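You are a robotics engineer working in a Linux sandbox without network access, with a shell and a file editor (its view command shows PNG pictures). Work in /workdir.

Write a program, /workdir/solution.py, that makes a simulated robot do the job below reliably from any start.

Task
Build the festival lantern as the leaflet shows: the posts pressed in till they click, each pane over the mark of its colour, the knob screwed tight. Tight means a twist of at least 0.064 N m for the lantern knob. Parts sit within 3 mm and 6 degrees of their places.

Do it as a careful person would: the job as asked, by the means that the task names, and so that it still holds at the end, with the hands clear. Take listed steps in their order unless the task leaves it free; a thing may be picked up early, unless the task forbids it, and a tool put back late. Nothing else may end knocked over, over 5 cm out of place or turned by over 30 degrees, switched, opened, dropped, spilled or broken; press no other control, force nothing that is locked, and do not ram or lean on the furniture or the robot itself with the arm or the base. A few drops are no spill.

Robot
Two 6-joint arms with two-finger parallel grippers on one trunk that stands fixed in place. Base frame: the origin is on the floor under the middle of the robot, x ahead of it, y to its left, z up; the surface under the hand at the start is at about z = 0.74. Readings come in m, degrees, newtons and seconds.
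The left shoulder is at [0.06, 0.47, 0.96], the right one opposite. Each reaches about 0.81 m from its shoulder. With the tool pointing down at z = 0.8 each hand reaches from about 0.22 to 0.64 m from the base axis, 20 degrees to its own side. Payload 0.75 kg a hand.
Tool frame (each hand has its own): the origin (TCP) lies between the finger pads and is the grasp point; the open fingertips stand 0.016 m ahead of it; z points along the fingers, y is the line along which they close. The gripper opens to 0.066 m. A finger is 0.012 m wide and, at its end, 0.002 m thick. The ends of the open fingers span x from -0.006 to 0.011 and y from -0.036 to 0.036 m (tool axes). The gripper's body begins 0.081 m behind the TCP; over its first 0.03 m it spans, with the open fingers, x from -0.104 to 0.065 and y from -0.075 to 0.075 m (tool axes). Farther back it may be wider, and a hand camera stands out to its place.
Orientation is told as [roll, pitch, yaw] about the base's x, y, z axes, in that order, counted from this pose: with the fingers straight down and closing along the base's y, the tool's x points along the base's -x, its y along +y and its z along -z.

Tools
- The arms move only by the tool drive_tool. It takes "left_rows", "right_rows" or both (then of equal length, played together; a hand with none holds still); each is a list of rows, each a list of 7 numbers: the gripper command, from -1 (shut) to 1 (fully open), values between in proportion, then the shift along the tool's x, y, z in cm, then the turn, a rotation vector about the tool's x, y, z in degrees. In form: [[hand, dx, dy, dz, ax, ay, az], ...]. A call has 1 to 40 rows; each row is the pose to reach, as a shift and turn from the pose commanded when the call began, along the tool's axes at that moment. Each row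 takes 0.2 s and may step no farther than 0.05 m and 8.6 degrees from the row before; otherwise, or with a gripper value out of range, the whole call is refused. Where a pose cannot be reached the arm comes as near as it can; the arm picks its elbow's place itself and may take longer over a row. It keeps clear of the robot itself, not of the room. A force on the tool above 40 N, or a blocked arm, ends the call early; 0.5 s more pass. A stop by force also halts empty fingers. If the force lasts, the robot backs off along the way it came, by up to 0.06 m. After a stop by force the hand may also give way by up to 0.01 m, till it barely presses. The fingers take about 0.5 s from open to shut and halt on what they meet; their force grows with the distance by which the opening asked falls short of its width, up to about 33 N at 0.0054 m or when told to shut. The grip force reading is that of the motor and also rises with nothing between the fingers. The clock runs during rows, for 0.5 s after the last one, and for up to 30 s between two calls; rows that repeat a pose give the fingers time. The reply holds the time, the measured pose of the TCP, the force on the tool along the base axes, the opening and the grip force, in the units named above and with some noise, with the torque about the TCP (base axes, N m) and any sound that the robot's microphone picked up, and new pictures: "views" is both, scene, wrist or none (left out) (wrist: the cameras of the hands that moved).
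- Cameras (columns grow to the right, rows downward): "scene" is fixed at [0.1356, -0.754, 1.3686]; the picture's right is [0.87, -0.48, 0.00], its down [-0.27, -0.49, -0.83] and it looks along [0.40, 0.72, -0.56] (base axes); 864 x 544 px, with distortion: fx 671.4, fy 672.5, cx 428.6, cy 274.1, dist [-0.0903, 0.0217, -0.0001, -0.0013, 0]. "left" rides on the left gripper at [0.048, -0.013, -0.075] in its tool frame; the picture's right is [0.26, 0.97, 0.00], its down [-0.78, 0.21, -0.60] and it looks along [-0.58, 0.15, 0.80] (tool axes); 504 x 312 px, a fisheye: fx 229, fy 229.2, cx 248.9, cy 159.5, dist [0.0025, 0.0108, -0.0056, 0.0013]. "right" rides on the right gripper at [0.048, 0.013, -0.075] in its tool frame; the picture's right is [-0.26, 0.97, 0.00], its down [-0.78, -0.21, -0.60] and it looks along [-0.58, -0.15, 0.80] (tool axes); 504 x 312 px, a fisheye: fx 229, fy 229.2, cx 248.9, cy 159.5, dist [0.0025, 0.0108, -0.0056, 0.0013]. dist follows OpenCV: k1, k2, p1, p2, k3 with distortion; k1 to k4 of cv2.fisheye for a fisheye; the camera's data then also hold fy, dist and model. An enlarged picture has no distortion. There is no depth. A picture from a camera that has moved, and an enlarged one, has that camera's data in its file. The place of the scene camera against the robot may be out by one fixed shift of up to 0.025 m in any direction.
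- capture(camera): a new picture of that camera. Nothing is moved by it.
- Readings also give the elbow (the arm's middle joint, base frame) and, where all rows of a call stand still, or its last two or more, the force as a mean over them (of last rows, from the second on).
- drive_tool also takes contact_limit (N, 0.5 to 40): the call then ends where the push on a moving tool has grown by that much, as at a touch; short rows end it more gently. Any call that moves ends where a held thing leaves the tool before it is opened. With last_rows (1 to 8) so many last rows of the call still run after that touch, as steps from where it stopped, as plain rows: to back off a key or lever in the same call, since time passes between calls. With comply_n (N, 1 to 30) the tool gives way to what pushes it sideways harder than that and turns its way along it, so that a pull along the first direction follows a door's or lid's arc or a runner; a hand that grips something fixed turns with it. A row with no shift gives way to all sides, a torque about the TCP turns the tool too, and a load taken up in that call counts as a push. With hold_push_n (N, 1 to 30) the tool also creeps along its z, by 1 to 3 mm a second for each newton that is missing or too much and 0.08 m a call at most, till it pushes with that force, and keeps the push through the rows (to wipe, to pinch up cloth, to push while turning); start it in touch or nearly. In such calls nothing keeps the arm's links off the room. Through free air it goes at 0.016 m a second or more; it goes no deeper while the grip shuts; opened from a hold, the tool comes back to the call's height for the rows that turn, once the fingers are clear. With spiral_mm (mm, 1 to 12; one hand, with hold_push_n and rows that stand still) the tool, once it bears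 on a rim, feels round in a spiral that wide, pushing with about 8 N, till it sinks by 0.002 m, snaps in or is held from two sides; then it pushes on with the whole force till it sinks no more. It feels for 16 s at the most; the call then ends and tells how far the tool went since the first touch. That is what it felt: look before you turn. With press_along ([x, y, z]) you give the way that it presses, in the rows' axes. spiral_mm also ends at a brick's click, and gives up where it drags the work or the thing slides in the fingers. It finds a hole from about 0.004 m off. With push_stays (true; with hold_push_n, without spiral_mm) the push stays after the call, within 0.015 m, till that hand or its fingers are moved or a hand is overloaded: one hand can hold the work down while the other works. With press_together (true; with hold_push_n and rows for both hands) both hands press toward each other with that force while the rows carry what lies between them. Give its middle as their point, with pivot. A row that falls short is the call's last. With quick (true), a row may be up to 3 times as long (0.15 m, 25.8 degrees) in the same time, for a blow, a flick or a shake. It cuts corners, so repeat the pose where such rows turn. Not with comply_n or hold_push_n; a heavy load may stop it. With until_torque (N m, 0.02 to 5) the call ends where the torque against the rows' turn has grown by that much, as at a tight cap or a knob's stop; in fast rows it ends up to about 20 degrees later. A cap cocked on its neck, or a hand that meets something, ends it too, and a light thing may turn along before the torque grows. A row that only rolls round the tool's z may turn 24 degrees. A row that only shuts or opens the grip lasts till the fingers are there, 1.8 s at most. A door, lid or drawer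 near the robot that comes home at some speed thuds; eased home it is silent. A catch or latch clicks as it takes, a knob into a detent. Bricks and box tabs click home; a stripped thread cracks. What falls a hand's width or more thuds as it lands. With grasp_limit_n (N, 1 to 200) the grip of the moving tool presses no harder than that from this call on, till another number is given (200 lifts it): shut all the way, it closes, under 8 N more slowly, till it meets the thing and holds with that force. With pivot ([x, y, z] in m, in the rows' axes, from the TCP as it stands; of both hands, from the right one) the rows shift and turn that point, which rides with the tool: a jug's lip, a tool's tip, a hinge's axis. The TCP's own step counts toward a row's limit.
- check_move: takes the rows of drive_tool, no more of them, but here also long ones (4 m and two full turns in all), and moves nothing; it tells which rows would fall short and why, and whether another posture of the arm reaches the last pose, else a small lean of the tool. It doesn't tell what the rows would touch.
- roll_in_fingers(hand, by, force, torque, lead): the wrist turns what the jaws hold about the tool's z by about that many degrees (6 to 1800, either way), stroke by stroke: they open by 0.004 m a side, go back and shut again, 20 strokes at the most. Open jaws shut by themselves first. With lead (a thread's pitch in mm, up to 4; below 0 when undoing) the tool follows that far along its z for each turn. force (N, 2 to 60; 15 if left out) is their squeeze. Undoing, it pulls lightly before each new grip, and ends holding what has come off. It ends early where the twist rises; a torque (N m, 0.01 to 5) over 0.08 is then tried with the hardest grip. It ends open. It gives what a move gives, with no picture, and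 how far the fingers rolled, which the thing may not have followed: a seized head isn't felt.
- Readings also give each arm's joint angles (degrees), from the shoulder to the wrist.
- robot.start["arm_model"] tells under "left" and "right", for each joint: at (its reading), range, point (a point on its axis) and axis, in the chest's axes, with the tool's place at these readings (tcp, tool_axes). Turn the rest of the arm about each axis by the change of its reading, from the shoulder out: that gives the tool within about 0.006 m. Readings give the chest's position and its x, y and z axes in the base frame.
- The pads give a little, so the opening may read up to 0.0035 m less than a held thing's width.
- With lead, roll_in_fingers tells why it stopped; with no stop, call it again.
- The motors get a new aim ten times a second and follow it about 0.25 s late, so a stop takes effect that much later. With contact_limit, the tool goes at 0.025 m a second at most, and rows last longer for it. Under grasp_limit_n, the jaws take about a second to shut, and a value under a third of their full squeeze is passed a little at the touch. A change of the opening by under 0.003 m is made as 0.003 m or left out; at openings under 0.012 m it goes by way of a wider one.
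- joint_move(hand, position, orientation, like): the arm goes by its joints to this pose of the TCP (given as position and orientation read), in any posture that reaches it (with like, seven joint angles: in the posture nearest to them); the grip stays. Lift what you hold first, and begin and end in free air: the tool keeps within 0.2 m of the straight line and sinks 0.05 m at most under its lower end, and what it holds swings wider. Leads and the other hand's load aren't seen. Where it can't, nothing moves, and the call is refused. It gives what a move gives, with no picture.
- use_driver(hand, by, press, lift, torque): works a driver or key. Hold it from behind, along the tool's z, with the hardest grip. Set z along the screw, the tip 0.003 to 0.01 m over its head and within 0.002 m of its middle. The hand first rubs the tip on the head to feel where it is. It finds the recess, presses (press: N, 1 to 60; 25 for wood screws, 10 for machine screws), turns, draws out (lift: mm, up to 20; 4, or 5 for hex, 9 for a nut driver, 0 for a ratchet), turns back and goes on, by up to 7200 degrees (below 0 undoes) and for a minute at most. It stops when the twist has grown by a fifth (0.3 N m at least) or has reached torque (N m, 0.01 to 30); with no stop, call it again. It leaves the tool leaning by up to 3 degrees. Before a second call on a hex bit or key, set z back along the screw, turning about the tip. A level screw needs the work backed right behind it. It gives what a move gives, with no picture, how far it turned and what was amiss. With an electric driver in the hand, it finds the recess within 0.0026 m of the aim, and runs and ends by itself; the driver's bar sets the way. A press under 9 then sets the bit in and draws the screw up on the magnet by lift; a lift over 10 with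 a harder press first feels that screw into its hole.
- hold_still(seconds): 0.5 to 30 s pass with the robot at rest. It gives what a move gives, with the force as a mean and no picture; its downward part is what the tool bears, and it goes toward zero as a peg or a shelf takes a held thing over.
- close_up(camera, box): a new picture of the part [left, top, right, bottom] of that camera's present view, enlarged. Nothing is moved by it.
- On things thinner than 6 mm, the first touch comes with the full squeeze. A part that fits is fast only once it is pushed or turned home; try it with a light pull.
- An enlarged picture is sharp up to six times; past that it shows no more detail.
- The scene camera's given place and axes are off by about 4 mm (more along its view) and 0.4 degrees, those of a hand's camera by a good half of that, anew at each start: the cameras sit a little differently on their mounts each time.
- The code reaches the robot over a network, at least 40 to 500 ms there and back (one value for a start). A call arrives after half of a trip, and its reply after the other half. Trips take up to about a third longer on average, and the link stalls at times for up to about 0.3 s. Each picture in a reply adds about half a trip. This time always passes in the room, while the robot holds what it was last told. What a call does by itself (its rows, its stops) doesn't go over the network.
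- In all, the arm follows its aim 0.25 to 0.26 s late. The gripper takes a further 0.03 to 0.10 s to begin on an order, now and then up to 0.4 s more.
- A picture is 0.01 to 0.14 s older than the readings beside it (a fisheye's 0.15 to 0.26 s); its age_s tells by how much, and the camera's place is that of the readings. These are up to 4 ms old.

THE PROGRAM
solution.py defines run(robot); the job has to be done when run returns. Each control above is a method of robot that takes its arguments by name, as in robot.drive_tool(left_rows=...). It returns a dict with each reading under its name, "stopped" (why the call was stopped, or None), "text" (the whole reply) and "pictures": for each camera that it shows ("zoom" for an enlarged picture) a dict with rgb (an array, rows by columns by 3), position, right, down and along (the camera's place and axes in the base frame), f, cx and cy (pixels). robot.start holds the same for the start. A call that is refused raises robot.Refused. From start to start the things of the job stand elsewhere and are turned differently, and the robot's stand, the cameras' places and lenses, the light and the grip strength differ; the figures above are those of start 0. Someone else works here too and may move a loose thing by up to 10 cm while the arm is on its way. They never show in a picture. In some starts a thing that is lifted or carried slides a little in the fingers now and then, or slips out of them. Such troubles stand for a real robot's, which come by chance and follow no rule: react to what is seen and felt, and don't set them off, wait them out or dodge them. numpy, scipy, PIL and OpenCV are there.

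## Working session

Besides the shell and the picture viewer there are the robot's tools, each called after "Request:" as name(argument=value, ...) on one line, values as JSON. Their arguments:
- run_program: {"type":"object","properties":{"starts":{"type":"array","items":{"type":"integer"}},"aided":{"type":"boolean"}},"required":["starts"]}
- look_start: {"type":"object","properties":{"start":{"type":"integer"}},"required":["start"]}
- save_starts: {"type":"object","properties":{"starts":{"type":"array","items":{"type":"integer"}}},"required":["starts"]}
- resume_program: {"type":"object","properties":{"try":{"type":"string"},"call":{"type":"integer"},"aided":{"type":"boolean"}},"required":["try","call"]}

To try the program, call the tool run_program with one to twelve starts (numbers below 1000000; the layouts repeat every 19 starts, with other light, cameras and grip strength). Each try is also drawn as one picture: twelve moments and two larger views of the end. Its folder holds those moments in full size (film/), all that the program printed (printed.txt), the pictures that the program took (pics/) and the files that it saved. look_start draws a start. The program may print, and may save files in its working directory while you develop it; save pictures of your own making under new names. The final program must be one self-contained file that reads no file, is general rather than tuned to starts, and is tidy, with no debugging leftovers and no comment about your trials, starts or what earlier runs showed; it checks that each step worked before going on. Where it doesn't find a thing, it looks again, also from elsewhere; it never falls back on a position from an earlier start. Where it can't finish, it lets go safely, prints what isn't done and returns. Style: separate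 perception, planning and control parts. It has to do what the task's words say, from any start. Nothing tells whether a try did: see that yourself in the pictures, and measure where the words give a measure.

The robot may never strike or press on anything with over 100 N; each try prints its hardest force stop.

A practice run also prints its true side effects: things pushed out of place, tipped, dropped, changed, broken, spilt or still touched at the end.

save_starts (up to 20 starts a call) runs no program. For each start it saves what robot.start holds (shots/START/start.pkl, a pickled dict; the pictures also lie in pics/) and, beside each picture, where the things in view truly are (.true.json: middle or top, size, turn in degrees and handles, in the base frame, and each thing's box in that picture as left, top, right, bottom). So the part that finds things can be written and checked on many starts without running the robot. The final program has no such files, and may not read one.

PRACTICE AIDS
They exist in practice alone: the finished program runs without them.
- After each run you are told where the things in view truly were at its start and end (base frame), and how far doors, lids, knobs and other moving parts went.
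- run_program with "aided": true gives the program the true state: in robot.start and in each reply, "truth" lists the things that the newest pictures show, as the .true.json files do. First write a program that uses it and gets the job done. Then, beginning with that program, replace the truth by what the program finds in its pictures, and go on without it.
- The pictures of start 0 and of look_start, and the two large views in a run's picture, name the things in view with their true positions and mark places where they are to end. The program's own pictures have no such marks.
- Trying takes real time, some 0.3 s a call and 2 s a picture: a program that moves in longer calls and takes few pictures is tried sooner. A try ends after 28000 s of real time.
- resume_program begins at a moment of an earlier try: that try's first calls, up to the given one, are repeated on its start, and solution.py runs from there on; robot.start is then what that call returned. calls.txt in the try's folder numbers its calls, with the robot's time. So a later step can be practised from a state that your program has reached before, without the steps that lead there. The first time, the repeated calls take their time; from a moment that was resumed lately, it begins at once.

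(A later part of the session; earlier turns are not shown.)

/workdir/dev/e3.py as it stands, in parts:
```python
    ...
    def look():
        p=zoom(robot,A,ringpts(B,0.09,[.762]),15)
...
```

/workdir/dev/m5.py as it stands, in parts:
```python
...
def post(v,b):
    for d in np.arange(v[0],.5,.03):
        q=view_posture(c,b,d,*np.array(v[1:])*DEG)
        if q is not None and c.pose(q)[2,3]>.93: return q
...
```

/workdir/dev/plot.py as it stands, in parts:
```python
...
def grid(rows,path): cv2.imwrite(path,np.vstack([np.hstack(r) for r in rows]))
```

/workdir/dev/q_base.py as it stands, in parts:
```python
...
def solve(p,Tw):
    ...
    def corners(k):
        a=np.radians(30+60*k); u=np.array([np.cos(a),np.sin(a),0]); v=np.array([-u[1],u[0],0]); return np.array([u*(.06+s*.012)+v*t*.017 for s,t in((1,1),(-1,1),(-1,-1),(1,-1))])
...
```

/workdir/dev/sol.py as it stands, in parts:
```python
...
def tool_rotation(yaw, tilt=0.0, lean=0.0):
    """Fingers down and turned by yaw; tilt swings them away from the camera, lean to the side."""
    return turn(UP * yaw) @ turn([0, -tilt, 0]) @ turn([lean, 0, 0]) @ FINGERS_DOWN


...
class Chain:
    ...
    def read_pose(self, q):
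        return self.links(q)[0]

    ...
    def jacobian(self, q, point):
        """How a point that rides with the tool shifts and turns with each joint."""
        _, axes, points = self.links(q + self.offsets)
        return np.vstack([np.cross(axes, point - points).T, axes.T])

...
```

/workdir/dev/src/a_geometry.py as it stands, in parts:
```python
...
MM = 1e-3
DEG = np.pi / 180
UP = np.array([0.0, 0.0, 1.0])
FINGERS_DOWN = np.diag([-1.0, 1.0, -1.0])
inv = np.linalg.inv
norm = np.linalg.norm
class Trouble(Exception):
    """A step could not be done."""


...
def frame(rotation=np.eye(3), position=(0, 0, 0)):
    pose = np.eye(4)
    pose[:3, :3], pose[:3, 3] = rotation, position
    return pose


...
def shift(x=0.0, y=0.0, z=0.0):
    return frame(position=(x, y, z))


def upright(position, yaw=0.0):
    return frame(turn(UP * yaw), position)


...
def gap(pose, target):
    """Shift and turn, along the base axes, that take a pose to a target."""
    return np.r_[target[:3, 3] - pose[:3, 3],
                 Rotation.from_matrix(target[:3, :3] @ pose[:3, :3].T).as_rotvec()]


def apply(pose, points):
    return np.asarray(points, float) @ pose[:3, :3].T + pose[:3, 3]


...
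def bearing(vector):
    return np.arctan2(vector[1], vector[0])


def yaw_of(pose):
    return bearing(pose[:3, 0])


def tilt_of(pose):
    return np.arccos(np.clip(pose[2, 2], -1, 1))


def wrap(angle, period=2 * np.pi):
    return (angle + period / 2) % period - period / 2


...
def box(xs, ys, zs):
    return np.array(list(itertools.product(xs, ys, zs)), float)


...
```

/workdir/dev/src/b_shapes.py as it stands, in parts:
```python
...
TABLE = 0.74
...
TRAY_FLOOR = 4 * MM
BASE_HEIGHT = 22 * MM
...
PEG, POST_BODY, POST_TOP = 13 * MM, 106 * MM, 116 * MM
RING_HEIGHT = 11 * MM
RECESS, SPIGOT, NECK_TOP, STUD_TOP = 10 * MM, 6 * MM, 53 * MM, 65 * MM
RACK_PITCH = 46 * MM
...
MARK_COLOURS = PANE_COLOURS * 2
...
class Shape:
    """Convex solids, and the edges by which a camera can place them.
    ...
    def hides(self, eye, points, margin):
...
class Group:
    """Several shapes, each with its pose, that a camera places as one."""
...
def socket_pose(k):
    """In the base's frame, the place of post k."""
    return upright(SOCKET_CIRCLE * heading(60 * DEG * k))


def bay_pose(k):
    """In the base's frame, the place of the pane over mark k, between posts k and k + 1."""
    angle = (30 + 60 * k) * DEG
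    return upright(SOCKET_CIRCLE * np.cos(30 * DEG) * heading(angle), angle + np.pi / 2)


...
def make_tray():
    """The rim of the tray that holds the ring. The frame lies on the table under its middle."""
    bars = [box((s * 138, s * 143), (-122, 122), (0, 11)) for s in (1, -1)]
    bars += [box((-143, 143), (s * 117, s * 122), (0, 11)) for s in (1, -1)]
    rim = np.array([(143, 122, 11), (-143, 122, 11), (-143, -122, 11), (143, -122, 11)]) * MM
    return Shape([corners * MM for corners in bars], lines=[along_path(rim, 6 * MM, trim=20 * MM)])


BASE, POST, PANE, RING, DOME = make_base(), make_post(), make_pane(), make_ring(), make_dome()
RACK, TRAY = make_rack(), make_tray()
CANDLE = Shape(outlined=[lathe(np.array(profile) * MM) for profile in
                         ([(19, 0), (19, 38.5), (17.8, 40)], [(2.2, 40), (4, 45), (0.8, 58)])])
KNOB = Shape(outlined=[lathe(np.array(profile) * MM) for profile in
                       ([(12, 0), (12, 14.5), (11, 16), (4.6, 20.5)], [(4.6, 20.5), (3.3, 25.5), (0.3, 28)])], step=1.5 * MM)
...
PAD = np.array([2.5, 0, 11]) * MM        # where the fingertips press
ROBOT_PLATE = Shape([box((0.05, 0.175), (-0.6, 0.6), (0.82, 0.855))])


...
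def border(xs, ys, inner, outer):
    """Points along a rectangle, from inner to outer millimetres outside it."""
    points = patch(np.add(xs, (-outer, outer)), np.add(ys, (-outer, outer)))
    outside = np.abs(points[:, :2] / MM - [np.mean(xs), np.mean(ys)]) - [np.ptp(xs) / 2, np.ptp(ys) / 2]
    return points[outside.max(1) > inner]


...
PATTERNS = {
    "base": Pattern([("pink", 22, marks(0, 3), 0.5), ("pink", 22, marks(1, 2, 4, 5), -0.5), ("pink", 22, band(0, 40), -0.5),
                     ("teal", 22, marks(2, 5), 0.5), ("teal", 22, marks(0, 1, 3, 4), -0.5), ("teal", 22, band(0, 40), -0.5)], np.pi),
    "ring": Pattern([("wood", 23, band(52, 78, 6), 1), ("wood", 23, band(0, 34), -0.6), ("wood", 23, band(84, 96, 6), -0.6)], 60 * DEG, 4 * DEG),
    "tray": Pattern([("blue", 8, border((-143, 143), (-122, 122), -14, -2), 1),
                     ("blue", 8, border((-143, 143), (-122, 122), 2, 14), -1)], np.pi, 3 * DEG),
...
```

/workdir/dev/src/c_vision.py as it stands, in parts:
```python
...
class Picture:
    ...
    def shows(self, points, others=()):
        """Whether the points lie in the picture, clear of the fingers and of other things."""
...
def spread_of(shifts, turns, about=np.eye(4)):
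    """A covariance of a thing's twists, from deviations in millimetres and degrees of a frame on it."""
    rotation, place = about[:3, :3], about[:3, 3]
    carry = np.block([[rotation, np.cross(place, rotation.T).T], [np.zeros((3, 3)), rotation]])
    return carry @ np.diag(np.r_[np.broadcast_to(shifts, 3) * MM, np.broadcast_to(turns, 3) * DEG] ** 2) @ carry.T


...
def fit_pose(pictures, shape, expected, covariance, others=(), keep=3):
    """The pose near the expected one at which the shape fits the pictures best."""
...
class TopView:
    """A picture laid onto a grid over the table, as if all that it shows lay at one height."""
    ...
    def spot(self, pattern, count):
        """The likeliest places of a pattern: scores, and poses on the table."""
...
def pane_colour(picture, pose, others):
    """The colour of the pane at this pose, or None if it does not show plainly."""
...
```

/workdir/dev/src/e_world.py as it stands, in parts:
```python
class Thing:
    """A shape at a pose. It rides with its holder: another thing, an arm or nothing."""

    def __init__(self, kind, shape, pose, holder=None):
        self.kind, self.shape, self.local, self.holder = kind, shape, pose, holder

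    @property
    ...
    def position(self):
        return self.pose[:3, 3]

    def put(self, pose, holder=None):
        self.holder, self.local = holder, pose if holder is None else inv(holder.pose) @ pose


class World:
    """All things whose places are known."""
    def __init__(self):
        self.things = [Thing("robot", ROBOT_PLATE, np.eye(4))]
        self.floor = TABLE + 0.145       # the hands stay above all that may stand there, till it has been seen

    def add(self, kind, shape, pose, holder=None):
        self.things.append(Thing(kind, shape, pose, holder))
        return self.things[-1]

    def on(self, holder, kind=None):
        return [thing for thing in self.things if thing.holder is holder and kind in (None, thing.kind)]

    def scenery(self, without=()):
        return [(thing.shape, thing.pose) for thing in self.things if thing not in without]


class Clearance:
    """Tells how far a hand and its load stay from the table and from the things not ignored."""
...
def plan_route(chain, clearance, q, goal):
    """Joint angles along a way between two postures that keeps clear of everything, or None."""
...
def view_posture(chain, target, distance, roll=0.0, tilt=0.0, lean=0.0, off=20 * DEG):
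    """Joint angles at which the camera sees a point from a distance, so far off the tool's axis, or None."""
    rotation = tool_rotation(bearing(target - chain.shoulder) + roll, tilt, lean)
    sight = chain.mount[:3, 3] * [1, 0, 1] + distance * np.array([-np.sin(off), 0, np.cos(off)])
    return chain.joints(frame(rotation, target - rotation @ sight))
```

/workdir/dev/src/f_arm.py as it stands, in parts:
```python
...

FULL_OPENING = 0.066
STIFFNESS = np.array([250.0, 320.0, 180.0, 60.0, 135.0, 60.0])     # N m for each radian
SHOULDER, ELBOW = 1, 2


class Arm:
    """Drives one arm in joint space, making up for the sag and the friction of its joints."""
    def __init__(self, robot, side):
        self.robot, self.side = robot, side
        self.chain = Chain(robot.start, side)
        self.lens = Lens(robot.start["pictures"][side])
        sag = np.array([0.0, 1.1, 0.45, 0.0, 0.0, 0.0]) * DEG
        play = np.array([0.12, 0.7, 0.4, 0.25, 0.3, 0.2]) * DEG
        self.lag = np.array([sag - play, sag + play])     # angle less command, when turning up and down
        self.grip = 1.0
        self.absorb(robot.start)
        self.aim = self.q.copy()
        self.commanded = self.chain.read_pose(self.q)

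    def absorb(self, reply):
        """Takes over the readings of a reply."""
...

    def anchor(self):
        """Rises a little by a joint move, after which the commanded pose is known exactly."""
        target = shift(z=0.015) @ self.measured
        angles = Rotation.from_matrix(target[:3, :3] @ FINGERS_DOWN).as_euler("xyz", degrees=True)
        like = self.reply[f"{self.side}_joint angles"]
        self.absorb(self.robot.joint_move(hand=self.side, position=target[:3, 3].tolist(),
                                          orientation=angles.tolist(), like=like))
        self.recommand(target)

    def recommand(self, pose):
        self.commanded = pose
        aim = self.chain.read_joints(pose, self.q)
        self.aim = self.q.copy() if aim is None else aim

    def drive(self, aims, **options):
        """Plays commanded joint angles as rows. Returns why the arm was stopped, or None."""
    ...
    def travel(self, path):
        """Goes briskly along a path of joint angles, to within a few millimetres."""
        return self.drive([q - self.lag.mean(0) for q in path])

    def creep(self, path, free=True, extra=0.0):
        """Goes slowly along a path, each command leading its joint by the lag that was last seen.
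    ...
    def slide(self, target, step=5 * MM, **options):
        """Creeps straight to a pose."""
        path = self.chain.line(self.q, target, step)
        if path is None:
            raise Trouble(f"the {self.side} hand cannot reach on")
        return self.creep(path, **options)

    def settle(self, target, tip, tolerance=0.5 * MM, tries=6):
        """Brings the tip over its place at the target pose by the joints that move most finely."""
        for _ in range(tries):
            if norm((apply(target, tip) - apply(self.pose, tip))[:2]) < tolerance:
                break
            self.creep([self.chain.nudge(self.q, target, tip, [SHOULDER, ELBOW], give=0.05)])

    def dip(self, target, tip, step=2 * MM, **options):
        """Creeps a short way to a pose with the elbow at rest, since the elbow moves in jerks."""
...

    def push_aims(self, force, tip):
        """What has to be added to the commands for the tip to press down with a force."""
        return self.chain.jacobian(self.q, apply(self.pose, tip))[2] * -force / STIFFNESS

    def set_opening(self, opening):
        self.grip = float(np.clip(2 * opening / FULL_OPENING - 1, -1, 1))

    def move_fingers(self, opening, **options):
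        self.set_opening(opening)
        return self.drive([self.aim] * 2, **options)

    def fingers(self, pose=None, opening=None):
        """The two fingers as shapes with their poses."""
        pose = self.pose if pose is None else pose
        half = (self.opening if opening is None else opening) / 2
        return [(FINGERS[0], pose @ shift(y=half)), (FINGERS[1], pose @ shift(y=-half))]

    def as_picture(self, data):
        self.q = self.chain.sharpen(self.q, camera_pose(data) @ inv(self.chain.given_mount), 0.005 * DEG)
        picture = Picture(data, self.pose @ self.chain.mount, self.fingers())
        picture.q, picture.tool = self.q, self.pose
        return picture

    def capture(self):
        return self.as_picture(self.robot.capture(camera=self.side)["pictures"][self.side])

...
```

View /workdir/tmp/a.png

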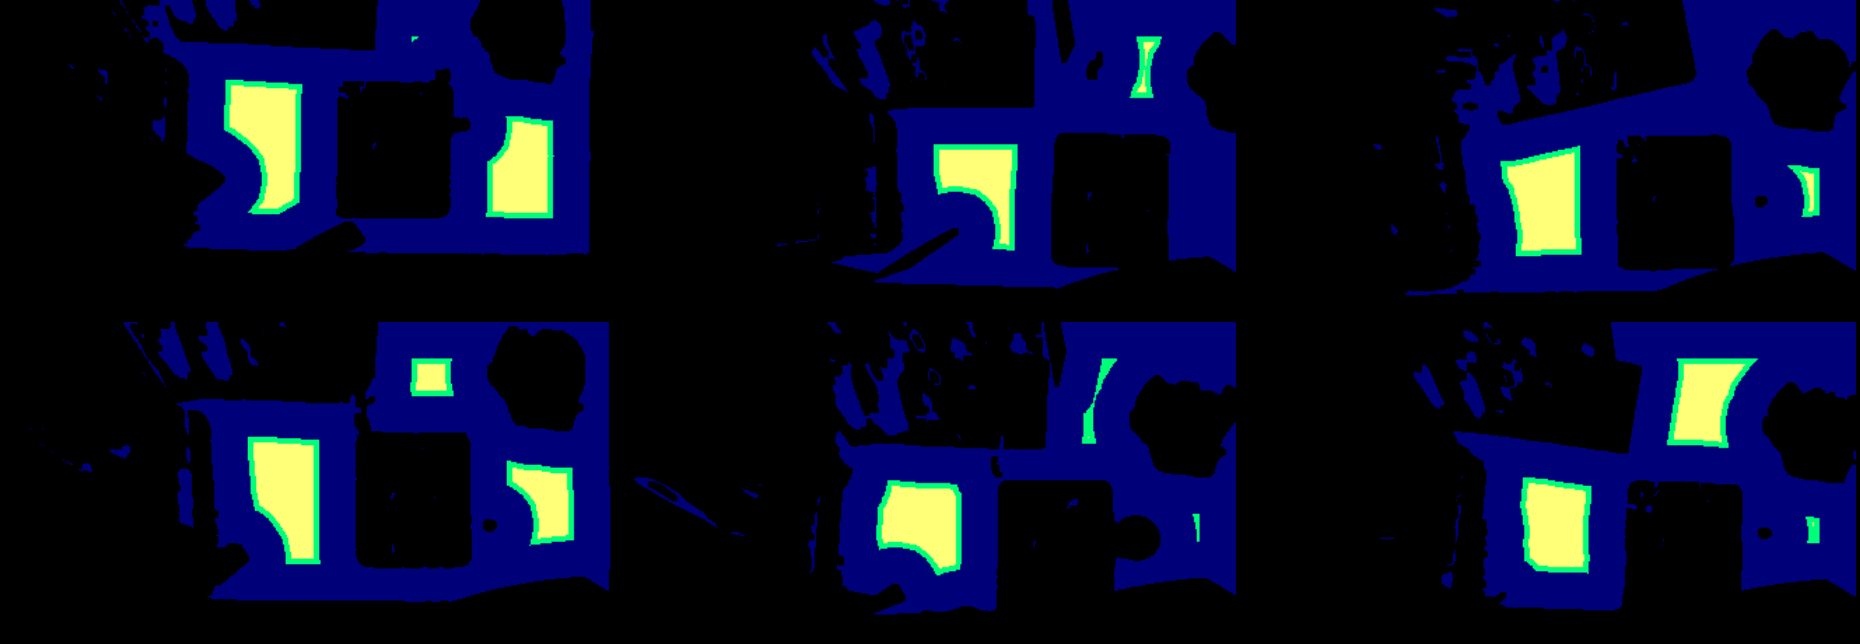

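```bash
cd /workdir/dev && python3 - <<'E'
s=open('src/b_shapes.py').read()
s=s.replace('''    bars = [box((s * 138, s * 143), (-122, 122), (0, 11)) for s in (1, -1)]
    bars += [box((-143, 143), (s * 117, s * 122), (0, 11)) for s in (1, -1)]
    rim = np.array([(143, 122, 11), (-143, 122, 11), (-143, -122, 11), (143, -122, 11)]) * MM
''','''    bars = [box((s * 133, s * 139), (-119, 119), (0, 11)) for s in (1, -1)]
    bars += [box((-139, 139), (s * 113, s * 119), (0, 11)) for s in (1, -1)]
    rim = np.array([(139, 119, 11), (-139, 119, 11), (-139, -119, 11), (139, -119, 11)]) * MM
''')
s=s.replace('border((-143, 143), (-122, 122)','border((-139, 139), (-119, 119)')
open('src/b_shapes.py','w').write(s)

s=open('src/e_world.py').read()
s=s.replace('''    def __init__(self, kind, shape, pose, holder=None):
        self.kind, self.shape, self.local, self.holder = kind, shape, pose, holder
''','''    def __init__(self, kind, pose, holder=None):
        self.kind, self.shape, self.local, self.holder = kind, SHAPES[kind], pose, holder
        self.colour = None
''')
s=s.replace('''Thing("robot", ROBOT_PLATE, np.eye(4))''','''Thing("robot", np.eye(4))''')
s=s.replace('''    def add(self, kind, shape, pose, holder=None):
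        self.things.append(Thing(kind, shape, pose, holder))''','''    def add(self, kind, pose, holder=None):
        self.things.append(Thing(kind, pose, holder))''')
s=s.replace('''    def scenery(self, without=()):
        return [(thing.shape, thing.pose) for thing in self.things if thing not in without]
''','''    def family(self, thing):
        return [thing, *self.on(thing)]

    def group(self, thing):
        """The shape of a thing together with all that stands on it."""
        return Group([(thing.shape, np.eye(4))] + [(part.shape, part.local) for part in self.on(thing)])

    def scenery(self, without=()):
        return [(thing.shape, thing.pose) for thing in self.things if thing not in without]
''')
s+='''

def free_view(chain, world, target, distance, *angles):
    """Like view_posture, but from farther off where the hand would otherwise come near to something."""
    clearance = Clearance(world, FULL_OPENING)
    for more in np.arange(0, 0.2, 0.025):
        q = view_posture(chain, target, distance + more, *angles)
        if q is not None and clearance(chain.pose(q)) > 0.025:
            return q
    return None


def grips_at(point, yaws, tilts):
    """Poses of the tool, in a thing's frame, that pinch it at this point. All is in millimetres and degrees."""
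    return [frame(tool_rotation(yaw * DEG, tilt * DEG), np.array(point) * MM) @ shift(*-PAD)
            for tilt in tilts for yaw in yaws]


def turned(poses, angles):
    return [upright((0, 0, 0), angle * DEG) @ pose for angle in angles for pose in poses]


class Handling:
    """How one kind of part is taken and put in. Lengths are given in millimetres.

    width is what the fingers close on and opening how far they open for it; angles are the turns that
    leave the part as it was; foot is its lowest point and depth how far that goes into the seat;
    lift frees it from where it stood, and watch is the height from which the seat shows past it.
    """

    def __init__(self, grips, width, opening, angles, depth, lift, watch, foot=0):
        self.grips, self.angles = grips, angles
        self.width, self.opening, self.depth, self.lift, self.watch = np.array([width, opening, depth, lift, watch]) * MM
        self.foot = UP * foot * MM


ROUND, SIXFOLD, TWOFOLD = range(0, 360, 20), range(0, 360, 60), (0, 180)
HANDLING = {
    "candle": Handling(grips_at((0, 0, 31), ROUND, (15, 25, 35)), 38, 62, ROUND, 10, 25, 25),
    "post": Handling(grips_at((0, 0, 82), range(30, 390, 60), (0, 12, 22, 32)), 17, 38, SIXFOLD, 13, 32, 15, foot=-13),
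    "pane": Handling(turned([grip for tilt in (0, 12, -12, 24, -24) for grip in grips_at((tilt / 3, 0, 92), [0], [tilt])],
                            TWOFOLD), 3, 24, TWOFOLD, 106, 30, 20),
    "ring": Handling(turned(grips_at((0, 54.8, 7), TWOFOLD, (0, 12, -12)), SIXFOLD), 29, 52, SIXFOLD, 10, 25, 20),
    "dome": Handling(grips_at((0, 0, 49), ROUND, (0, 12, 24, 34)), 23, 48, ROUND, 6, 25, 25),
    "knob": Handling(grips_at((-PAD[0] / MM, 0, 9.5), [0], [0]), 24, 46, ROUND, 2, 25, 45),
}
HANDLING["knob"].grips = turned(HANDLING["knob"].grips, ROUND)
BASE_GRIPS = turned(grips_at((0, 48.1, -2), TWOFOLD, (0, 15, -15)), SIXFOLD)
POST_GRIPS = [socket_pose(k) @ grip for k in range(6) for grip in grips_at((0, 0, 99), (90, 270), [0])]


def rise_over(shape, grip):
    """How far above a grip the fingertips are clear of the thing."""
    return shape.corners[:, 2].max() - apply(grip, PAD)[2] + 0.02


def strain(q):
    """How awkward a posture is: near 0 for an easy one."""
    if q is None:
        return np.inf
    degrees = q / DEG
    return (max(52 - degrees[2], 0) / 14) ** 2 + (max(40 - degrees[4], 0) / 18) ** 2 + (degrees[3] / 45) ** 2 + (degrees[5] / 130) ** 2


def strain_over(chain, pose, rise):
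    """The strain of going straight up and down between a pose and a height above it."""
    low = chain.joints(pose)
    return np.inf if low is None else max(strain(low), strain(chain.joints(shift(z=rise) @ pose, low)))


def crowding(room):
    return np.inf if room < 1.5 * MM else (max(9 * MM - room, 0) / (5 * MM)) ** 2


def choose_seat(chain, clearance, handling, seat, held):
    """The easiest of the ways in which a part held like this fits its seat: the cost and the part's pose."""
    best = (np.inf, None)
    for angle in handling.angles:
        pose = seat @ upright((0, 0, 0), angle * DEG)
        cost = strain_over(chain, pose @ inv(held), handling.depth + handling.watch)
        if cost < best[0]:
            best = min(best, (cost + crowding(clearance(pose @ inv(held))), pose), key=lambda option: option[0])
    return best


def choose_grip(chain, world, thing, seat):
    """The grip by which a part is most easily taken and put in its seat, or None."""
    handling = HANDLING[thing.kind]
    clearance = Clearance(world, handling.opening, ignore=[thing])
    options = [(strain_over(chain, thing.pose @ grip, max(rise_over(thing.shape, grip), handling.lift))
                + ((np.pi - tilt_of(grip)) / (35 * DEG)) ** 2, grip) for grip in handling.grips]
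    best = (np.inf, None)
    for cost, grip in sorted(options, key=lambda option: option[0]):
        if cost < best[0]:
            cost += crowding(clearance(thing.pose @ grip))
        if cost < best[0]:
            cost += choose_seat(chain, clearance, handling, seat, inv(grip))[0]
        if cost < best[0]:
            best = (cost, grip)
    return best[1]


def haul_poses(start, move, angle):
    count = int(max(norm(move) / (6 * MM), abs(angle) / (4 * DEG))) + 2
    return [upright(start[:3, 3] + move * share, yaw_of(start) + angle * share) for share in np.linspace(0, 1, count)]


def choose_haul(chain, clearance, grips, poses):
    """The easiest grip by which the lantern can be drawn through these poses: the cost and the grip."""
    best = (np.inf, None)
    for grip in grips:
        cost, q = strain_over(chain, poses[0] @ grip, 0.04) + ((np.pi - tilt_of(grip)) / (20 * DEG)) ** 2, None
        worst = strain_over(chain, poses[-1] @ grip, 0.04)
        for pose in poses[::3]:
            if cost + worst < best[0]:
                q = chain.joints(pose @ grip, q)
                worst = max(worst, strain(q) + crowding(clearance(pose @ grip)))
        if cost + worst < best[0]:
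            best = (cost + worst, grip)
    return best


def choose_work_place(grid, room, base, left, right):
    """A place for the lantern that both arms reach well, and to which the base can slide over bare table."""
    def away(chain):
        return norm((grid - chain.shoulder)[..., :2], axis=2)

    cost = (2 * np.maximum(away(right) - 0.525, 0) + np.maximum(away(left) - 0.55, 0) + np.maximum(0.29 - grid[..., 0], 0)
            + 3 * np.maximum(0.094 - room, 0) + 0.02 * norm(grid - base, axis=2))
    start = np.array(np.unravel_index(norm(grid - base, axis=2).argmin(), cost.shape))
    least = min(room[tuple(start)], 0.084)
    for cell in zip(*np.unravel_index(np.argsort(cost, axis=None), cost.shape)):
        if room[tuple(np.linspace(start, cell, 30).round().astype(int).T)].min() >= least:
            return grid[cell]
'''
open('src/e_world.py','w').write(s)

s=open('src/b_shapes.py').read()
s=s.replace('''ROBOT_PLATE = Shape([box((0.05, 0.175), (-0.6, 0.6), (0.82, 0.855))])
''','''FULL_OPENING = 0.066
ROBOT_PLATE = Shape([box((0.05, 0.175), (-0.6, 0.6), (0.82, 0.855))])
SHAPES = {"robot": ROBOT_PLATE, "tray": TRAY, "rack": RACK, "base": BASE, "candle": CANDLE, "post": POST, "pane": PANE,
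          "ring": RING, "dome": DOME, "knob": KNOB}

''')
open('src/b_shapes.py','w').write(s)

s=open('src/f_arm.py').read()
s=s.replace('''FULL_OPENING = 0.066
''','')
s=s.replace('''SHOULDER, ELBOW = 1, 2
''','''PLAY = np.array([0.12, 0.7, 0.4, 0.25, 0.3, 0.2]) * DEG            # how far friction lets a joint trail
WAIST, SHOULDER, ELBOW, WRIST = 0, 1, 2, 4
''')
s=s.replace('''        play = np.array([0.12, 0.7, 0.4, 0.25, 0.3, 0.2]) * DEG
        self.lag = np.array([sag - play, sag + play])     # angle less command, when turning up and down
''','''        self.lag = np.array([sag - PLAY, sag + PLAY])     # angle less command, when turning up and down
        self.wrist_lag = -0.15 * DEG                      # the same after the wrist has taken a run-up
''')
i=s.index('    def anchor'); j=s.index('    def recommand')
s=s[:i]+'''    def anchor(self):
        """Makes a short joint move, after which the commanded pose is known exactly."""
        like = self.reply[f"{self.side}_joint angles"]
        for step in [(0, 0, 0.015), (0, 0, 0), (0.02, 0, 0), (0, 0, -0.01), (0.02, 0, -0.01)]:
            target = shift(*step) @ self.measured
            angles = Rotation.from_matrix(target[:3, :3] @ FINGERS_DOWN).as_euler("xyz", degrees=True)
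            try:
                self.absorb(self.robot.joint_move(hand=self.side, position=target[:3, 3].tolist(),
                                                  orientation=angles.tolist(), like=like))
            except self.robot.Refused:
                continue
            return self.recommand(target)
        return self.recommand(self.chain.read_pose(self.q - self.lag.mean(0)))

'''+s[j:]
i=s.index('    def settle'); j=s.index('    def dip')
s=s[:i]+'''    def eased_aim(self):
        """Commands at which the joints rest in the middle of their play."""
        return self.aim + np.clip(self.q - self.lag.mean(0) - self.aim, -PLAY, PLAY)

    def steps_to(self, tip, goal):
        """The turns of waist, shoulder and wrist that bring the tip, a point of the tool, to a goal."""
        joints, q = [WAIST, SHOULDER, WRIST], self.q.copy()
        for _ in range(2):
            point = apply(self.chain.pose(q), tip)
            q[joints] += np.linalg.solve(self.chain.jacobian(q, point)[:3, joints], goal - point)
        return q - self.q

    def settle(self, tip, goal, tolerance=0.6 * MM, tries=7):
        """Sets waist and wrist so that the shoulder alone would take the tip to the goal. Returns the miss.

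        The other joints rest, since they move in jerks. The wrist does so too, unless it takes a run-up.
        """
        aim = self.eased_aim()
        for attempt in range(tries + 1):
            steps = self.steps_to(tip, goal)
            misses = np.abs(steps) * norm(self.chain.jacobian(self.q, apply(self.pose, tip))[:2], axis=0)
            miss = np.hypot(misses[WAIST], misses[WRIST])
            if miss < tolerance * (1 + 0.1 * attempt) or attempt == tries:
                self.aim_after_settling = aim
                return miss
            wanted, aims = self.q + steps, []
            waist, wrist = misses[[WAIST, WRIST]] > 0.6 * tolerance
            sense = int(steps[WAIST] < 0)
            if waist:
                aim[WAIST] = wanted[WAIST] - self.lag[sense, WAIST]
            if wrist:
                aim[WRIST] = wanted[WRIST] - self.wrist_lag
                aims = [aim - 0.9 * DEG * (np.arange(6) == WRIST)] * 2
            if self.drive(aims + [aim.copy()]):
                return np.inf
            error = np.clip(self.q - wanted, -0.3 * DEG, 0.3 * DEG)
            self.lag[sense, WAIST] += 0.6 * error[WAIST] * waist
            self.wrist_lag += 0.5 * error[WRIST] * wrist

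    def sink(self, tip, goal):
        """Takes the tip to the goal's height by the shoulder alone."""
        step = self.steps_to(tip, goal)[SHOULDER]
        aim = self.eased_aim()
        first, last = aim[SHOULDER], self.q[SHOULDER] + step - self.lag[int(step < 0), SHOULDER]
        return self.drive([np.where(np.arange(6) == SHOULDER, angle, aim) for angle in [*np.linspace(first, last, 6), last]])

'''+s[j:]
s=s.replace("                self.aim_after_settling = aim\n","")
s=s.replace('''    def push_aims(self, force, tip):
        """What has to be added to the commands for the tip to press down with a force."""
        return self.chain.jacobian(self.q, apply(self.pose, tip))[2] * -force / STIFFNESS
''','''    def press(self, tip, forces):
        """Presses the tip down with one force after the other, till something clicks. Tells whether it did."""
        start, clicked = self.aim, False
        for force in forces:
            aim = start - self.chain.jacobian(self.q, apply(self.pose, tip))[2] * force / STIFFNESS
            stopped = self.drive([self.aim + (aim - self.aim) * share for share in (0.25, 0.5, 0.75, 1, 1)])
            clicked = self.clicked()
            if clicked or stopped:
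                break
        self.relax()
        return clicked

    def clicked(self):
        return any(sound in str(self.reply.get("heard")) for sound in ("snap", "click"))

    def relax(self):
        aim = self.q - self.lag.mean(0)
        return self.drive([(self.aim + aim) / 2, aim])
''')
open('src/f_arm.py','w').write(s)
E
cat > src/g_look.py <<'E'

# ======================================================================================
# Looking
# ======================================================================================

# From where the base is sighted to calibrate the right arm: distance, then roll, tilt, lean and off in degrees.
CALIBRATION_VIEWS = [(0.27, 0, 10, 0, 22), (0.36, 0, 0, -25, 32), (0.24, 40, 25, -25, 18), (0.24, 80, 25, -25, 32),
                     (0.24, -80, 25, 25, 32), (0.24, -80, -15, 25, 18)]
# The places on the table at which each hand looks when it searches.
SEARCH_PLACES = {"right": [(0.33, -0.27), (0.52, -0.2), (0.5, -0.48), (0.38, -0.05), (0.3, -0.55)],
                 "left": [(0.42, 0.22), (0.38, 0.05), (0.45, 0.4)]}
# For each kind of thing: the height of its frame over the table, and the least score and share that count as seen.
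SIGNS = {"base": (22 * MM, 0.45, 0.6), "rack": (0, 0.3, 0.5), "tray": (0, 0.25, 0.4), "candle": (2 * MM, 0.3, 0.65),
         "ring": (12 * MM, 0.4, 0.5), "dome": (3 * MM, 0.5, 0.5), "knob": (2 * MM, 0.45, 0.5), "post": (PEG, 0.5, 0.5),
         "pane": (0, 0.5, 0.55)}
ROUND_KINDS = ("candle", "dome", "knob")


def loose_spread(kind, shifts, turn=3.0, tilt=1.0):
    """The uncertainty of a thing that stands somewhere; the turn of a round one does not matter."""
    return spread_of(shifts, (tilt, tilt, 0.05 if kind in ROUND_KINDS else turn))


class Lookout:
    """Moves the hand cameras about, and keeps the world up to date by what they see."""

    def __init__(self, arms, world):
        self.arms, self.world = arms, world
        self.sightings, self.placing = [], 0
        self.table_pictures = []

    def go(self, arm, q):
        """Takes a hand, with what it holds, to a posture by a free way."""
        held = self.world.on(arm)
        load = (held[0].shape, held[0].local) if held else None
        opening = max(arm.opening, (arm.grip + 1) / 2 * FULL_OPENING)
        path = plan_route(arm.chain, Clearance(self.world, opening, load, held), arm.q, q)
        if path is None:
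            raise Trouble(f"the {arm.side} hand finds no free way")
        stopped = arm.travel(path)
        if stopped:
            raise Upset(stopped)

    def park(self, arm):
        side = 1 if arm.side == "left" else -1
        self.go(arm, arm.chain.joints(frame(tool_rotation(side * 10 * DEG), (0.36, side * 0.52, 1.04))))

    def call(self, side):
        """The arm of one side, with the other one out of its way."""
        for arm in self.arms.values():
            if arm.side != side and abs(arm.pose[1, 3]) < 0.49:
                self.park(arm)
        return self.arms[side]

    def close_up(self, arm, thing):
        return arm.close_up(apply(thing.pose, self.world.group(thing).corners), 8)

    def fit(self, picture, thing, spread):
        others = self.world.scenery(self.world.family(thing))
        return fit_pose([picture], self.world.group(thing), thing.pose, spread, others)

    def measure(self, arm, thing, spread, picture=None):
        """Places a thing exactly by a close-up. Tells whether it was there."""
        fit = self.fit(picture or self.close_up(arm, thing), thing, spread)
        seen = fit.share > SIGNS[thing.kind][2] and fit.count > 8
        if seen:
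            thing.put(fit.pose, thing.holder)
        return seen

    def recognise(self, arm, view, thing, tries=3):
        """Looks for a thing in a wide picture, and makes sure of it by a close-up. Tells whether it was found."""
        height, least_score, least_share = SIGNS[thing.kind]
        before, fits = thing.pose, []
        for score, pose in view.spot(PATTERNS[thing.kind], tries):
            thing.put(shift(z=height) @ pose)
            if score > least_score and view.picture.shows(apply(thing.pose, thing.shape.corners)).mean() > 0.6:
                fits.append((score, self.fit(view.picture, thing, loose_spread(thing.kind, (3, 3, 2)))))
        for _, fit in sorted(fits, key=lambda found: -found[0] - found[1].share)[:2]:
            thing.put(fit.pose)
            if fit.share > 0.7 * least_share and self.measure(arm, thing, loose_spread(thing.kind, 2, 1.5, 1.5)):
                return True
        thing.put(before)
        return False

    def search(self, arm, things, near=()):
        """Looks from one place after the other till all these things are found."""
        missing = list(things)
        arm.set_opening(FULL_OPENING)
        for roll, distance in ((0, 0.4), (50, 0.33), (-50, 0.33), (0, 0.27)):
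            for place in [*near, *SEARCH_PLACES[arm.side]]:
                q = free_view(arm.chain, self.world, np.array([*place[:2], TABLE]), distance, roll * DEG, 0, 0, 22 * DEG)
                if q is None:
                    continue
                self.go(arm, q)
                self.table_pictures.append(arm.capture())
                view = TopView(self.table_pictures[-1], others=[(ROBOT_PLATE, np.eye(4))])
                missing = [thing for thing in missing if not self.recognise(arm, view, thing)]
                if not missing:
                    return
        raise Trouble("cannot find the " + " and the ".join(thing.kind for thing in missing))

    def spot_base(self, picture, base):
        """Finds the base in a picture whose own pose is only roughly known."""
        score, pose = TopView(picture, others=[(ROBOT_PLATE, np.eye(4))]).spot(PATTERNS["base"], 1)[0]
        pose = shift(z=BASE_HEIGHT) @ pose
        if abs(wrap(yaw_of(pose) - yaw_of(base.pose))) > np.pi / 2:
            pose = pose @ upright((0, 0, 0), np.pi)
        fit = fit_pose([picture], BASE, pose, spread_of((3, 3, 10), 3), [(ROBOT_PLATE, np.eye(4))])
        found = score > SIGNS["base"][1] and fit.share > SIGNS["base"][2]
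        if found:
            base.put(fit.pose)
        return found

    def find_base(self, arm, base):
        if self.spot_base(arm.capture(), base):
            return
        for place in [(0.38, -0.05), (0.38, -0.2), (0.42, 0.05), *SEARCH_PLACES[arm.side]]:
            q = free_view(arm.chain, self.world, np.array([*place, TABLE]), 0.36, 0, 10 * DEG)
            if q is not None:
                self.go(arm, q)
                if self.spot_base(arm.capture(), base):
                    return
        raise Trouble("cannot find the base")

    def count_sightings(self, arm):
        return sum(sighting[0] == arm.side for sighting in self.sightings)

    def calibrate(self, arm, base):
        """Sights the base from several sides, to learn where the arm and its camera truly are."""
        mirror = np.array([1, 1, 1, 1] if arm.side == "right" else [-1, 1, -1, 1]) * DEG
        chains = {side: one.chain for side, one in self.arms.items()}
        arm.set_opening(FULL_OPENING)
        for distance, *angles in CALIBRATION_VIEWS:
            q = free_view(arm.chain, self.world, base.position, distance, *(angles * mirror))
            eye = None if q is None else (arm.chain.pose(q) @ arm.chain.mount)[:3, 3]
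            if q is None or ROBOT_PLATE.hides(eye, apply(base.pose, BASE.corners), 0.01).mean() > 0.3:
                continue
            self.go(arm, q)
            self.table_pictures.append(arm.capture())
            before, rough = base.pose, self.count_sightings(arm) < 2
            if rough:
                self.spot_base(self.table_pictures[-1], base)
            picture = self.close_up(arm, base)
            fit = self.fit(picture, base, spread_of(2, 1) if rough else spread_of(4, 1.5))
            base.put(before)
            if fit.share > SIGNS["base"][2]:
                self.sightings.append((arm.side, picture.q, inv(picture.pose) @ fit.pose, self.placing))
                base.put(calibrate(chains, self.sightings)[self.placing])

    def read_colours(self, arm, rack):
        """Tells the panes in the rack by their colours, two of each."""
        panes = self.world.on(rack, "pane")
        for roll in (None, 0, 40, -40):
            if roll is not None:
                q = free_view(arm.chain, self.world, panes[2].position + UP * 0.08, 0.3, roll * DEG, 15 * DEG)
                if q is None:
                    continue
                self.go(arm, q)
            picture = arm.close_up(np.vstack([apply(pane.pose, PANE.corners) for pane in panes]))
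            for pane in panes:
                pane.colour = pane_colour(picture, pane.pose, self.world.scenery([pane])) or pane.colour
            if sorted(str(pane.colour) for pane in panes) == sorted(MARK_COLOURS):
                return
        raise Trouble("cannot tell the colours of the panes")

    def free_table(self, base):
        """The grid over the table and the room at each of its cells, by the pictures taken so far."""
        for picture in self.table_pictures:
            picture.pose = picture.chain.pose(picture.q) @ picture.chain.mount
        views = [TopView(picture, others=[(ROBOT_PLATE, np.eye(4))]) for picture in self.table_pictures]
        return views[0].grid, free_table(views, base.position - UP * BASE_HEIGHT)

E
cat > src/h_job.py <<'E'

# ======================================================================================
# The job
# ======================================================================================

HOVER = 5 * MM
KNOB_TORQUE = 0.1
NOWHERE = shift(5, 0, 0)


class Job:
    """The steps of the leaflet."""

    def __init__(self, robot):
        self.robot, self.world = robot, World()
        self.arms = {side: Arm(robot, side) for side in ("left", "right")}
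        self.look = Lookout(self.arms, self.world)
        self.base, self.tray, self.rack, self.candle, self.ring, self.dome, self.knob = (
            self.world.add(kind, NOWHERE) for kind in ("base", "tray", "rack", "candle", "ring", "dome", "knob"))
        self.posts = [self.world.add("post", upright((RACK_PITCH * k, 0, 0.019), 30 * DEG), self.rack) for k in range(6)]
        self.panes = [self.world.add("pane", upright((RACK_PITCH * k, 0.12, TRAY_FLOOR), 90 * DEG), self.rack) for k in range(6)]
        self.filled = set()
        self.steps = [("looking over the table", "survey"), ("drawing the base near", "fetch_base"), ("the candle", "set_candle"),
                      *[("a post", "set_post")] * 6, *[("a pane", "set_pane")] * 3, ("turning the lantern", "turn_lantern"),
                      *[("a pane", "set_pane")] * 3, ("the ring", "set_ring"), ("the dome", "set_dome"), ("the knob", "set_knob")]

    # ---- getting ready

    def survey(self):
        for arm in self.arms.values():
            arm.anchor()
        right = self.look.call("right")
        self.look.find_base(right, self.base)
        self.look.calibrate(right, self.base)
        left = self.look.call("left")
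        self.look.calibrate(left, self.base)
        self.look.search(left, [self.rack])
        self.look.read_colours(left, self.rack)
        self.look.search(self.look.call("right"), [self.tray, self.ring, self.dome, self.candle, self.knob])
        self.world.floor = TABLE

    def fetch_base(self):
        """Slides the base to where both arms reach it, with an orange mark toward the left arm."""
        left, right = self.arms["left"].chain, self.arms["right"].chain
        place = choose_work_place(*self.look.free_table(self.base), self.base.position - UP * BASE_HEIGHT, left, right)
        for _ in range(4):
            move = (place - self.base.position) * [1, 1, 0]
            angle = wrap(bearing(left.shoulder - place) - 90 * DEG - yaw_of(self.base.pose), np.pi)
            if norm(move) < 6 * MM and abs(angle) < 10 * DEG:
                break
            self.haul(BASE_GRIPS, 56 * MM, FULL_OPENING, move, [angle])
        self.look.placing += 1
        for arm in self.arms.values():
            if self.look.count_sightings(arm) < 5:
                self.look.calibrate(self.look.call(arm.side), self.base)

    def turn_lantern(self):
        """Turns the lantern half round by a post, so that its empty bays face the left arm."""
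        goal = yaw_of(self.base.pose) + np.pi
        for _ in range(4):
            angle = wrap(goal - yaw_of(self.base.pose))
            if abs(angle) < 12 * DEG:
                return
            angles = [angle] + [angle - 2 * np.pi * np.sign(angle)] * int(abs(angle) > 150 * DEG)
            self.haul(POST_GRIPS, 17 * MM, 34 * MM, np.zeros(3), angles)
        raise Trouble("the lantern does not turn")

    def haul(self, grips, width, opening, move, angles):
        """Slides and turns the lantern on the table, or as much of the way as an arm can."""
        clearance = Clearance(self.world, opening, ignore=self.world.family(self.base))
        for share in (1, 0.6, 0.3):
            options = [(*choose_haul(arm.chain, clearance, grips, haul_poses(self.base.pose, move * share, angle * share)),
                        arm.side, angle) for arm in self.arms.values() for angle in angles]
            cost, grip, side, angle = min(options, key=lambda option: option[0])
            if grip is not None:
                break
        else:
            raise Trouble("no hand can move the lantern")
        arm = self.look.call(side)
        self.grasp(arm, self.base, grip, opening, 0.04)
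        if abs(arm.opening - width) < 5 * MM:
            poses, path = haul_poses(self.base.pose, move * share, angle * share), [arm.q]
            for pose in poses:
                path.append(arm.chain.joints(pose @ grip, path[-1]))
                if path[-1] is None:
                    path.pop()
                    break
            arm.creep(path[1:], free=False)
            moved = arm.pose @ inv(grip)
            self.base.put(upright((*moved[:2, 3], self.base.position[2]), yaw_of(moved)))
        self.release(arm, opening, 0.04)
        self.find_lantern(arm, spread_of((3, 3, 1), (0.3, 0.3, 3)))

    # ---- handling a part

    def find_lantern(self, arm, spread=spread_of((2, 2, 0.7), (0.25, 0.25, 1.5))):
        """Measures the lantern from where the hand is. Returns the picture."""
        picture = self.look.close_up(arm, self.base)
        if not self.look.measure(arm, self.base, spread, picture):
            raise Upset("the lantern is not where it was")
        return picture

    def grasp(self, arm, thing, grip, opening, rise):
        """Comes down over a thing, looking at it on the way, and shuts the fingers."""
        arm.set_opening(opening)
        self.look.go(arm, arm.chain.joints(shift(z=rise) @ thing.pose @ grip))
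        if not self.look.measure(arm, thing, loose_spread(thing.kind, (2.5, 2.5, 1.2), tilt=0.3 if thing is self.base else 1.5)):
            raise Upset(f"the {thing.kind} is not where it was")
        target = thing.pose @ grip
        arm.slide(shift(z=rise - 8 * MM) @ target)
        arm.slide(shift(z=8 * MM) @ target, 8 * MM)
        arm.settle(PAD, apply(target, PAD), 1 * MM, 4)
        arm.sink(PAD, apply(target, PAD))
        arm.move_fingers(0)

    def release(self, arm, opening, rise):
        arm.relax()
        arm.move_fingers(opening)
        arm.slide(shift(z=rise) @ arm.pose, 8 * MM)

    def take(self, arm, thing, seat):
        handling = HANDLING[thing.kind]
        grip = choose_grip(arm.chain, self.world, thing, self.base.pose @ seat)
        if grip is None:
            raise Trouble(f"the {thing.kind} is out of reach")
        self.grasp(arm, thing, grip, handling.opening, rise_over(thing.shape, grip))
        if abs(arm.opening - handling.width) > 5 * MM:
            self.release(arm, handling.opening, rise_over(thing.shape, grip))
            raise Upset(f"the fingers missed the {thing.kind}")
        thing.put(thing.pose, arm)
        thing.local[1, 3] -= apply(thing.local, apply(grip, PAD))[1]
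        stopped = arm.slide(shift(z=handling.lift) @ arm.pose, free=False)
        if stopped:
            raise Upset(stopped)

    def measure_held(self, arm, thing, picture=None):
        """Finds out how a part lies in the fingers."""
        pad = inv(thing.local) @ shift(*PAD)
        picture = picture or self.look.close_up(arm, thing)
        for shifts, turns in (((1.5, 0.7, 3), (1, 2, 2)), ((4, 1, 7), (2, 6, 4))):
            if self.look.measure(arm, thing, spread_of(shifts, turns, pad), picture):
                return
        raise Upset(f"the {thing.kind} is not in the fingers")

    def line_up(self, arm, thing, seat):
        """Brings a held part right over its seat. Returns the seat, turned as the part is."""
        handling = HANDLING[thing.kind]
        clearance = Clearance(self.world, handling.opening, ignore=[thing])
        self.measure_held(arm, thing)
        pose = choose_seat(arm.chain, clearance, handling, self.base.pose @ seat, thing.local)[1]
        if pose is None:
            raise Trouble(f"the seat of the {thing.kind} is out of reach")
        seat = inv(self.base.pose) @ pose

        def tool(height):
            return shift(z=handling.depth + height) @ self.base.pose @ seat @ inv(thing.local)

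        self.look.go(arm, arm.chain.joints(tool(handling.watch)))
        self.find_lantern(arm)
        self.measure_held(arm, thing)
        arm.slide(tool(handling.watch - 4 * MM))
        arm.slide(tool(HOVER + 5 * MM * (thing.kind == "pane")), 3 * MM)
        return seat

    def enter(self, arm, thing, seat):
        """Leads a part's foot into the mouth of its seat."""
        handling = HANDLING[thing.kind]
        tip = apply(thing.local, handling.foot)
        mouth = apply(self.base.pose @ seat, handling.foot) + UP * handling.depth
        arm.settle(tip, mouth - UP * 1 * MM)
        arm.sink(tip, mouth - UP * 3 * MM)

    def height(self, thing, seat):
        foot = HANDLING[thing.kind].foot
        return apply(thing.pose, foot)[2] - apply(self.base.pose @ seat, foot)[2]

    def lower(self, arm, thing, seat):
        """Lowers a part all the way into its seat. Tells whether it got there."""
        handling = HANDLING[thing.kind]
        tip, target = apply(thing.local, handling.foot), self.base.pose @ seat @ inv(thing.local)
        self.enter(arm, thing, seat)
        if thing.kind == "pane":
            arm.dip(shift(z=handling.depth - 15 * MM) @ target, tip, free=False)
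            if self.height(thing, seat) > handling.depth - 7 * MM:
                return False
            arm.slide(shift(z=3 * MM) @ target, 4 * MM, free=False)
            return self.height(thing, seat) < 12 * MM
        arm.dip(shift(z=-1 * MM) @ target, tip, free=False)
        if thing.kind == "post":
            return self.height(thing, seat) < 8 * MM and (arm.clicked() or arm.press(tip, (8, 14, 20)))
        arm.press(tip, [3])
        return self.height(thing, seat) < 3 * MM

    def check_seated(self, arm, thing, seat):
        picture = self.find_lantern(arm)
        seen = self.look.measure(arm, thing, loose_spread(thing.kind, (1, 1, 2), 1.5, 1), picture)
        miss = gap(self.base.pose @ seat, thing.pose)
        thing.put(self.base.pose @ seat, self.base)
        if not (seen and norm(miss[:3]) < 3 * MM and norm(miss[3:5]) < 4 * DEG):
            raise Trouble(f"the {thing.kind} does not sit right")

    def mount(self, side, thing, seat):
        """Takes a part and puts it in its seat, which is given in the base's frame."""
        arm, handling = self.look.call(side), HANDLING[thing.kind]
        self.take(arm, thing, seat)
        for _ in range(3):
            seat = self.line_up(arm, thing, seat)
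            if self.lower(arm, thing, seat):
                break
            arm.slide(shift(z=handling.depth + handling.watch - self.height(thing, seat)) @ arm.pose, free=False)
        else:
            raise Trouble(f"the {thing.kind} does not go in")
        rise = rise_over(thing.shape, inv(thing.local)) + 0.01
        thing.put(self.base.pose @ seat, self.base)
        self.release(arm, handling.opening, rise)
        self.check_seated(arm, thing, seat)

    # ---- the parts

    def emptiest(self, kind, place, farthest):
        """The index of the empty socket or bay that is farthest from the left arm, or nearest."""
        shoulder = self.arms["left"].chain.shoulder
        empty = [k for k in range(6) if (kind, k) not in self.filled]
        return (max if farthest else min)(empty, key=lambda k: norm((self.base.pose @ place(k))[:3, 3] - shoulder))

    def set_candle(self):
        self.mount("right", self.candle, shift(z=-RECESS))

    def set_post(self):
        k = self.emptiest("post", socket_pose, True)
        self.mount("left", next(post for post in self.posts if post.holder is not self.base), socket_pose(k))
        self.filled.add(("post", k))

    def set_pane(self):
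        k = self.emptiest("pane", bay_pose, False)
        self.mount("left", next(pane for pane in self.panes if pane.holder is not self.base and pane.colour == MARK_COLOURS[k]),
                   bay_pose(k))
        self.filled.add(("pane", k))

    def set_ring(self):
        self.mount("right", self.ring, shift(z=POST_BODY))

    def set_dome(self):
        self.mount("right", self.dome, shift(z=POST_BODY + RING_HEIGHT - SPIGOT))

    def set_knob(self):
        arm = self.look.call("right")
        seat = self.dome.local @ shift(z=STUD_TOP - 2 * MM)
        self.take(arm, self.knob, seat)
        seat = self.line_up(arm, self.knob, seat)
        self.enter(arm, self.knob, seat)

    def work(self):
        while self.steps:
            getattr(self, self.steps[0][1])()
            self.steps.pop(0)
        for arm in self.arms.values():
            self.look.park(arm)


def run(robot):
    Job(robot).work()
E
python3 - <<'E'
s=open('/workdir/dev/src/a_geometry.py').read()
s=s.replace('''    """A step could not be done."""
''','''    """A step cannot be done."""


class Upset(Trouble):
    """Things are not as they were thought to be; a new look may mend that."""
''')
open('/workdir/dev/src/a_geometry.py','w').write(s)
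s=open('/workdir/dev/src/f_arm.py').read()
s=s.replace("picture.q, picture.tool = self.q, self.pose","picture.chain, picture.q = self.chain, self.q")
open('/workdir/dev/src/f_arm.py','w').write(s)
E
```

```text
(no output)
```

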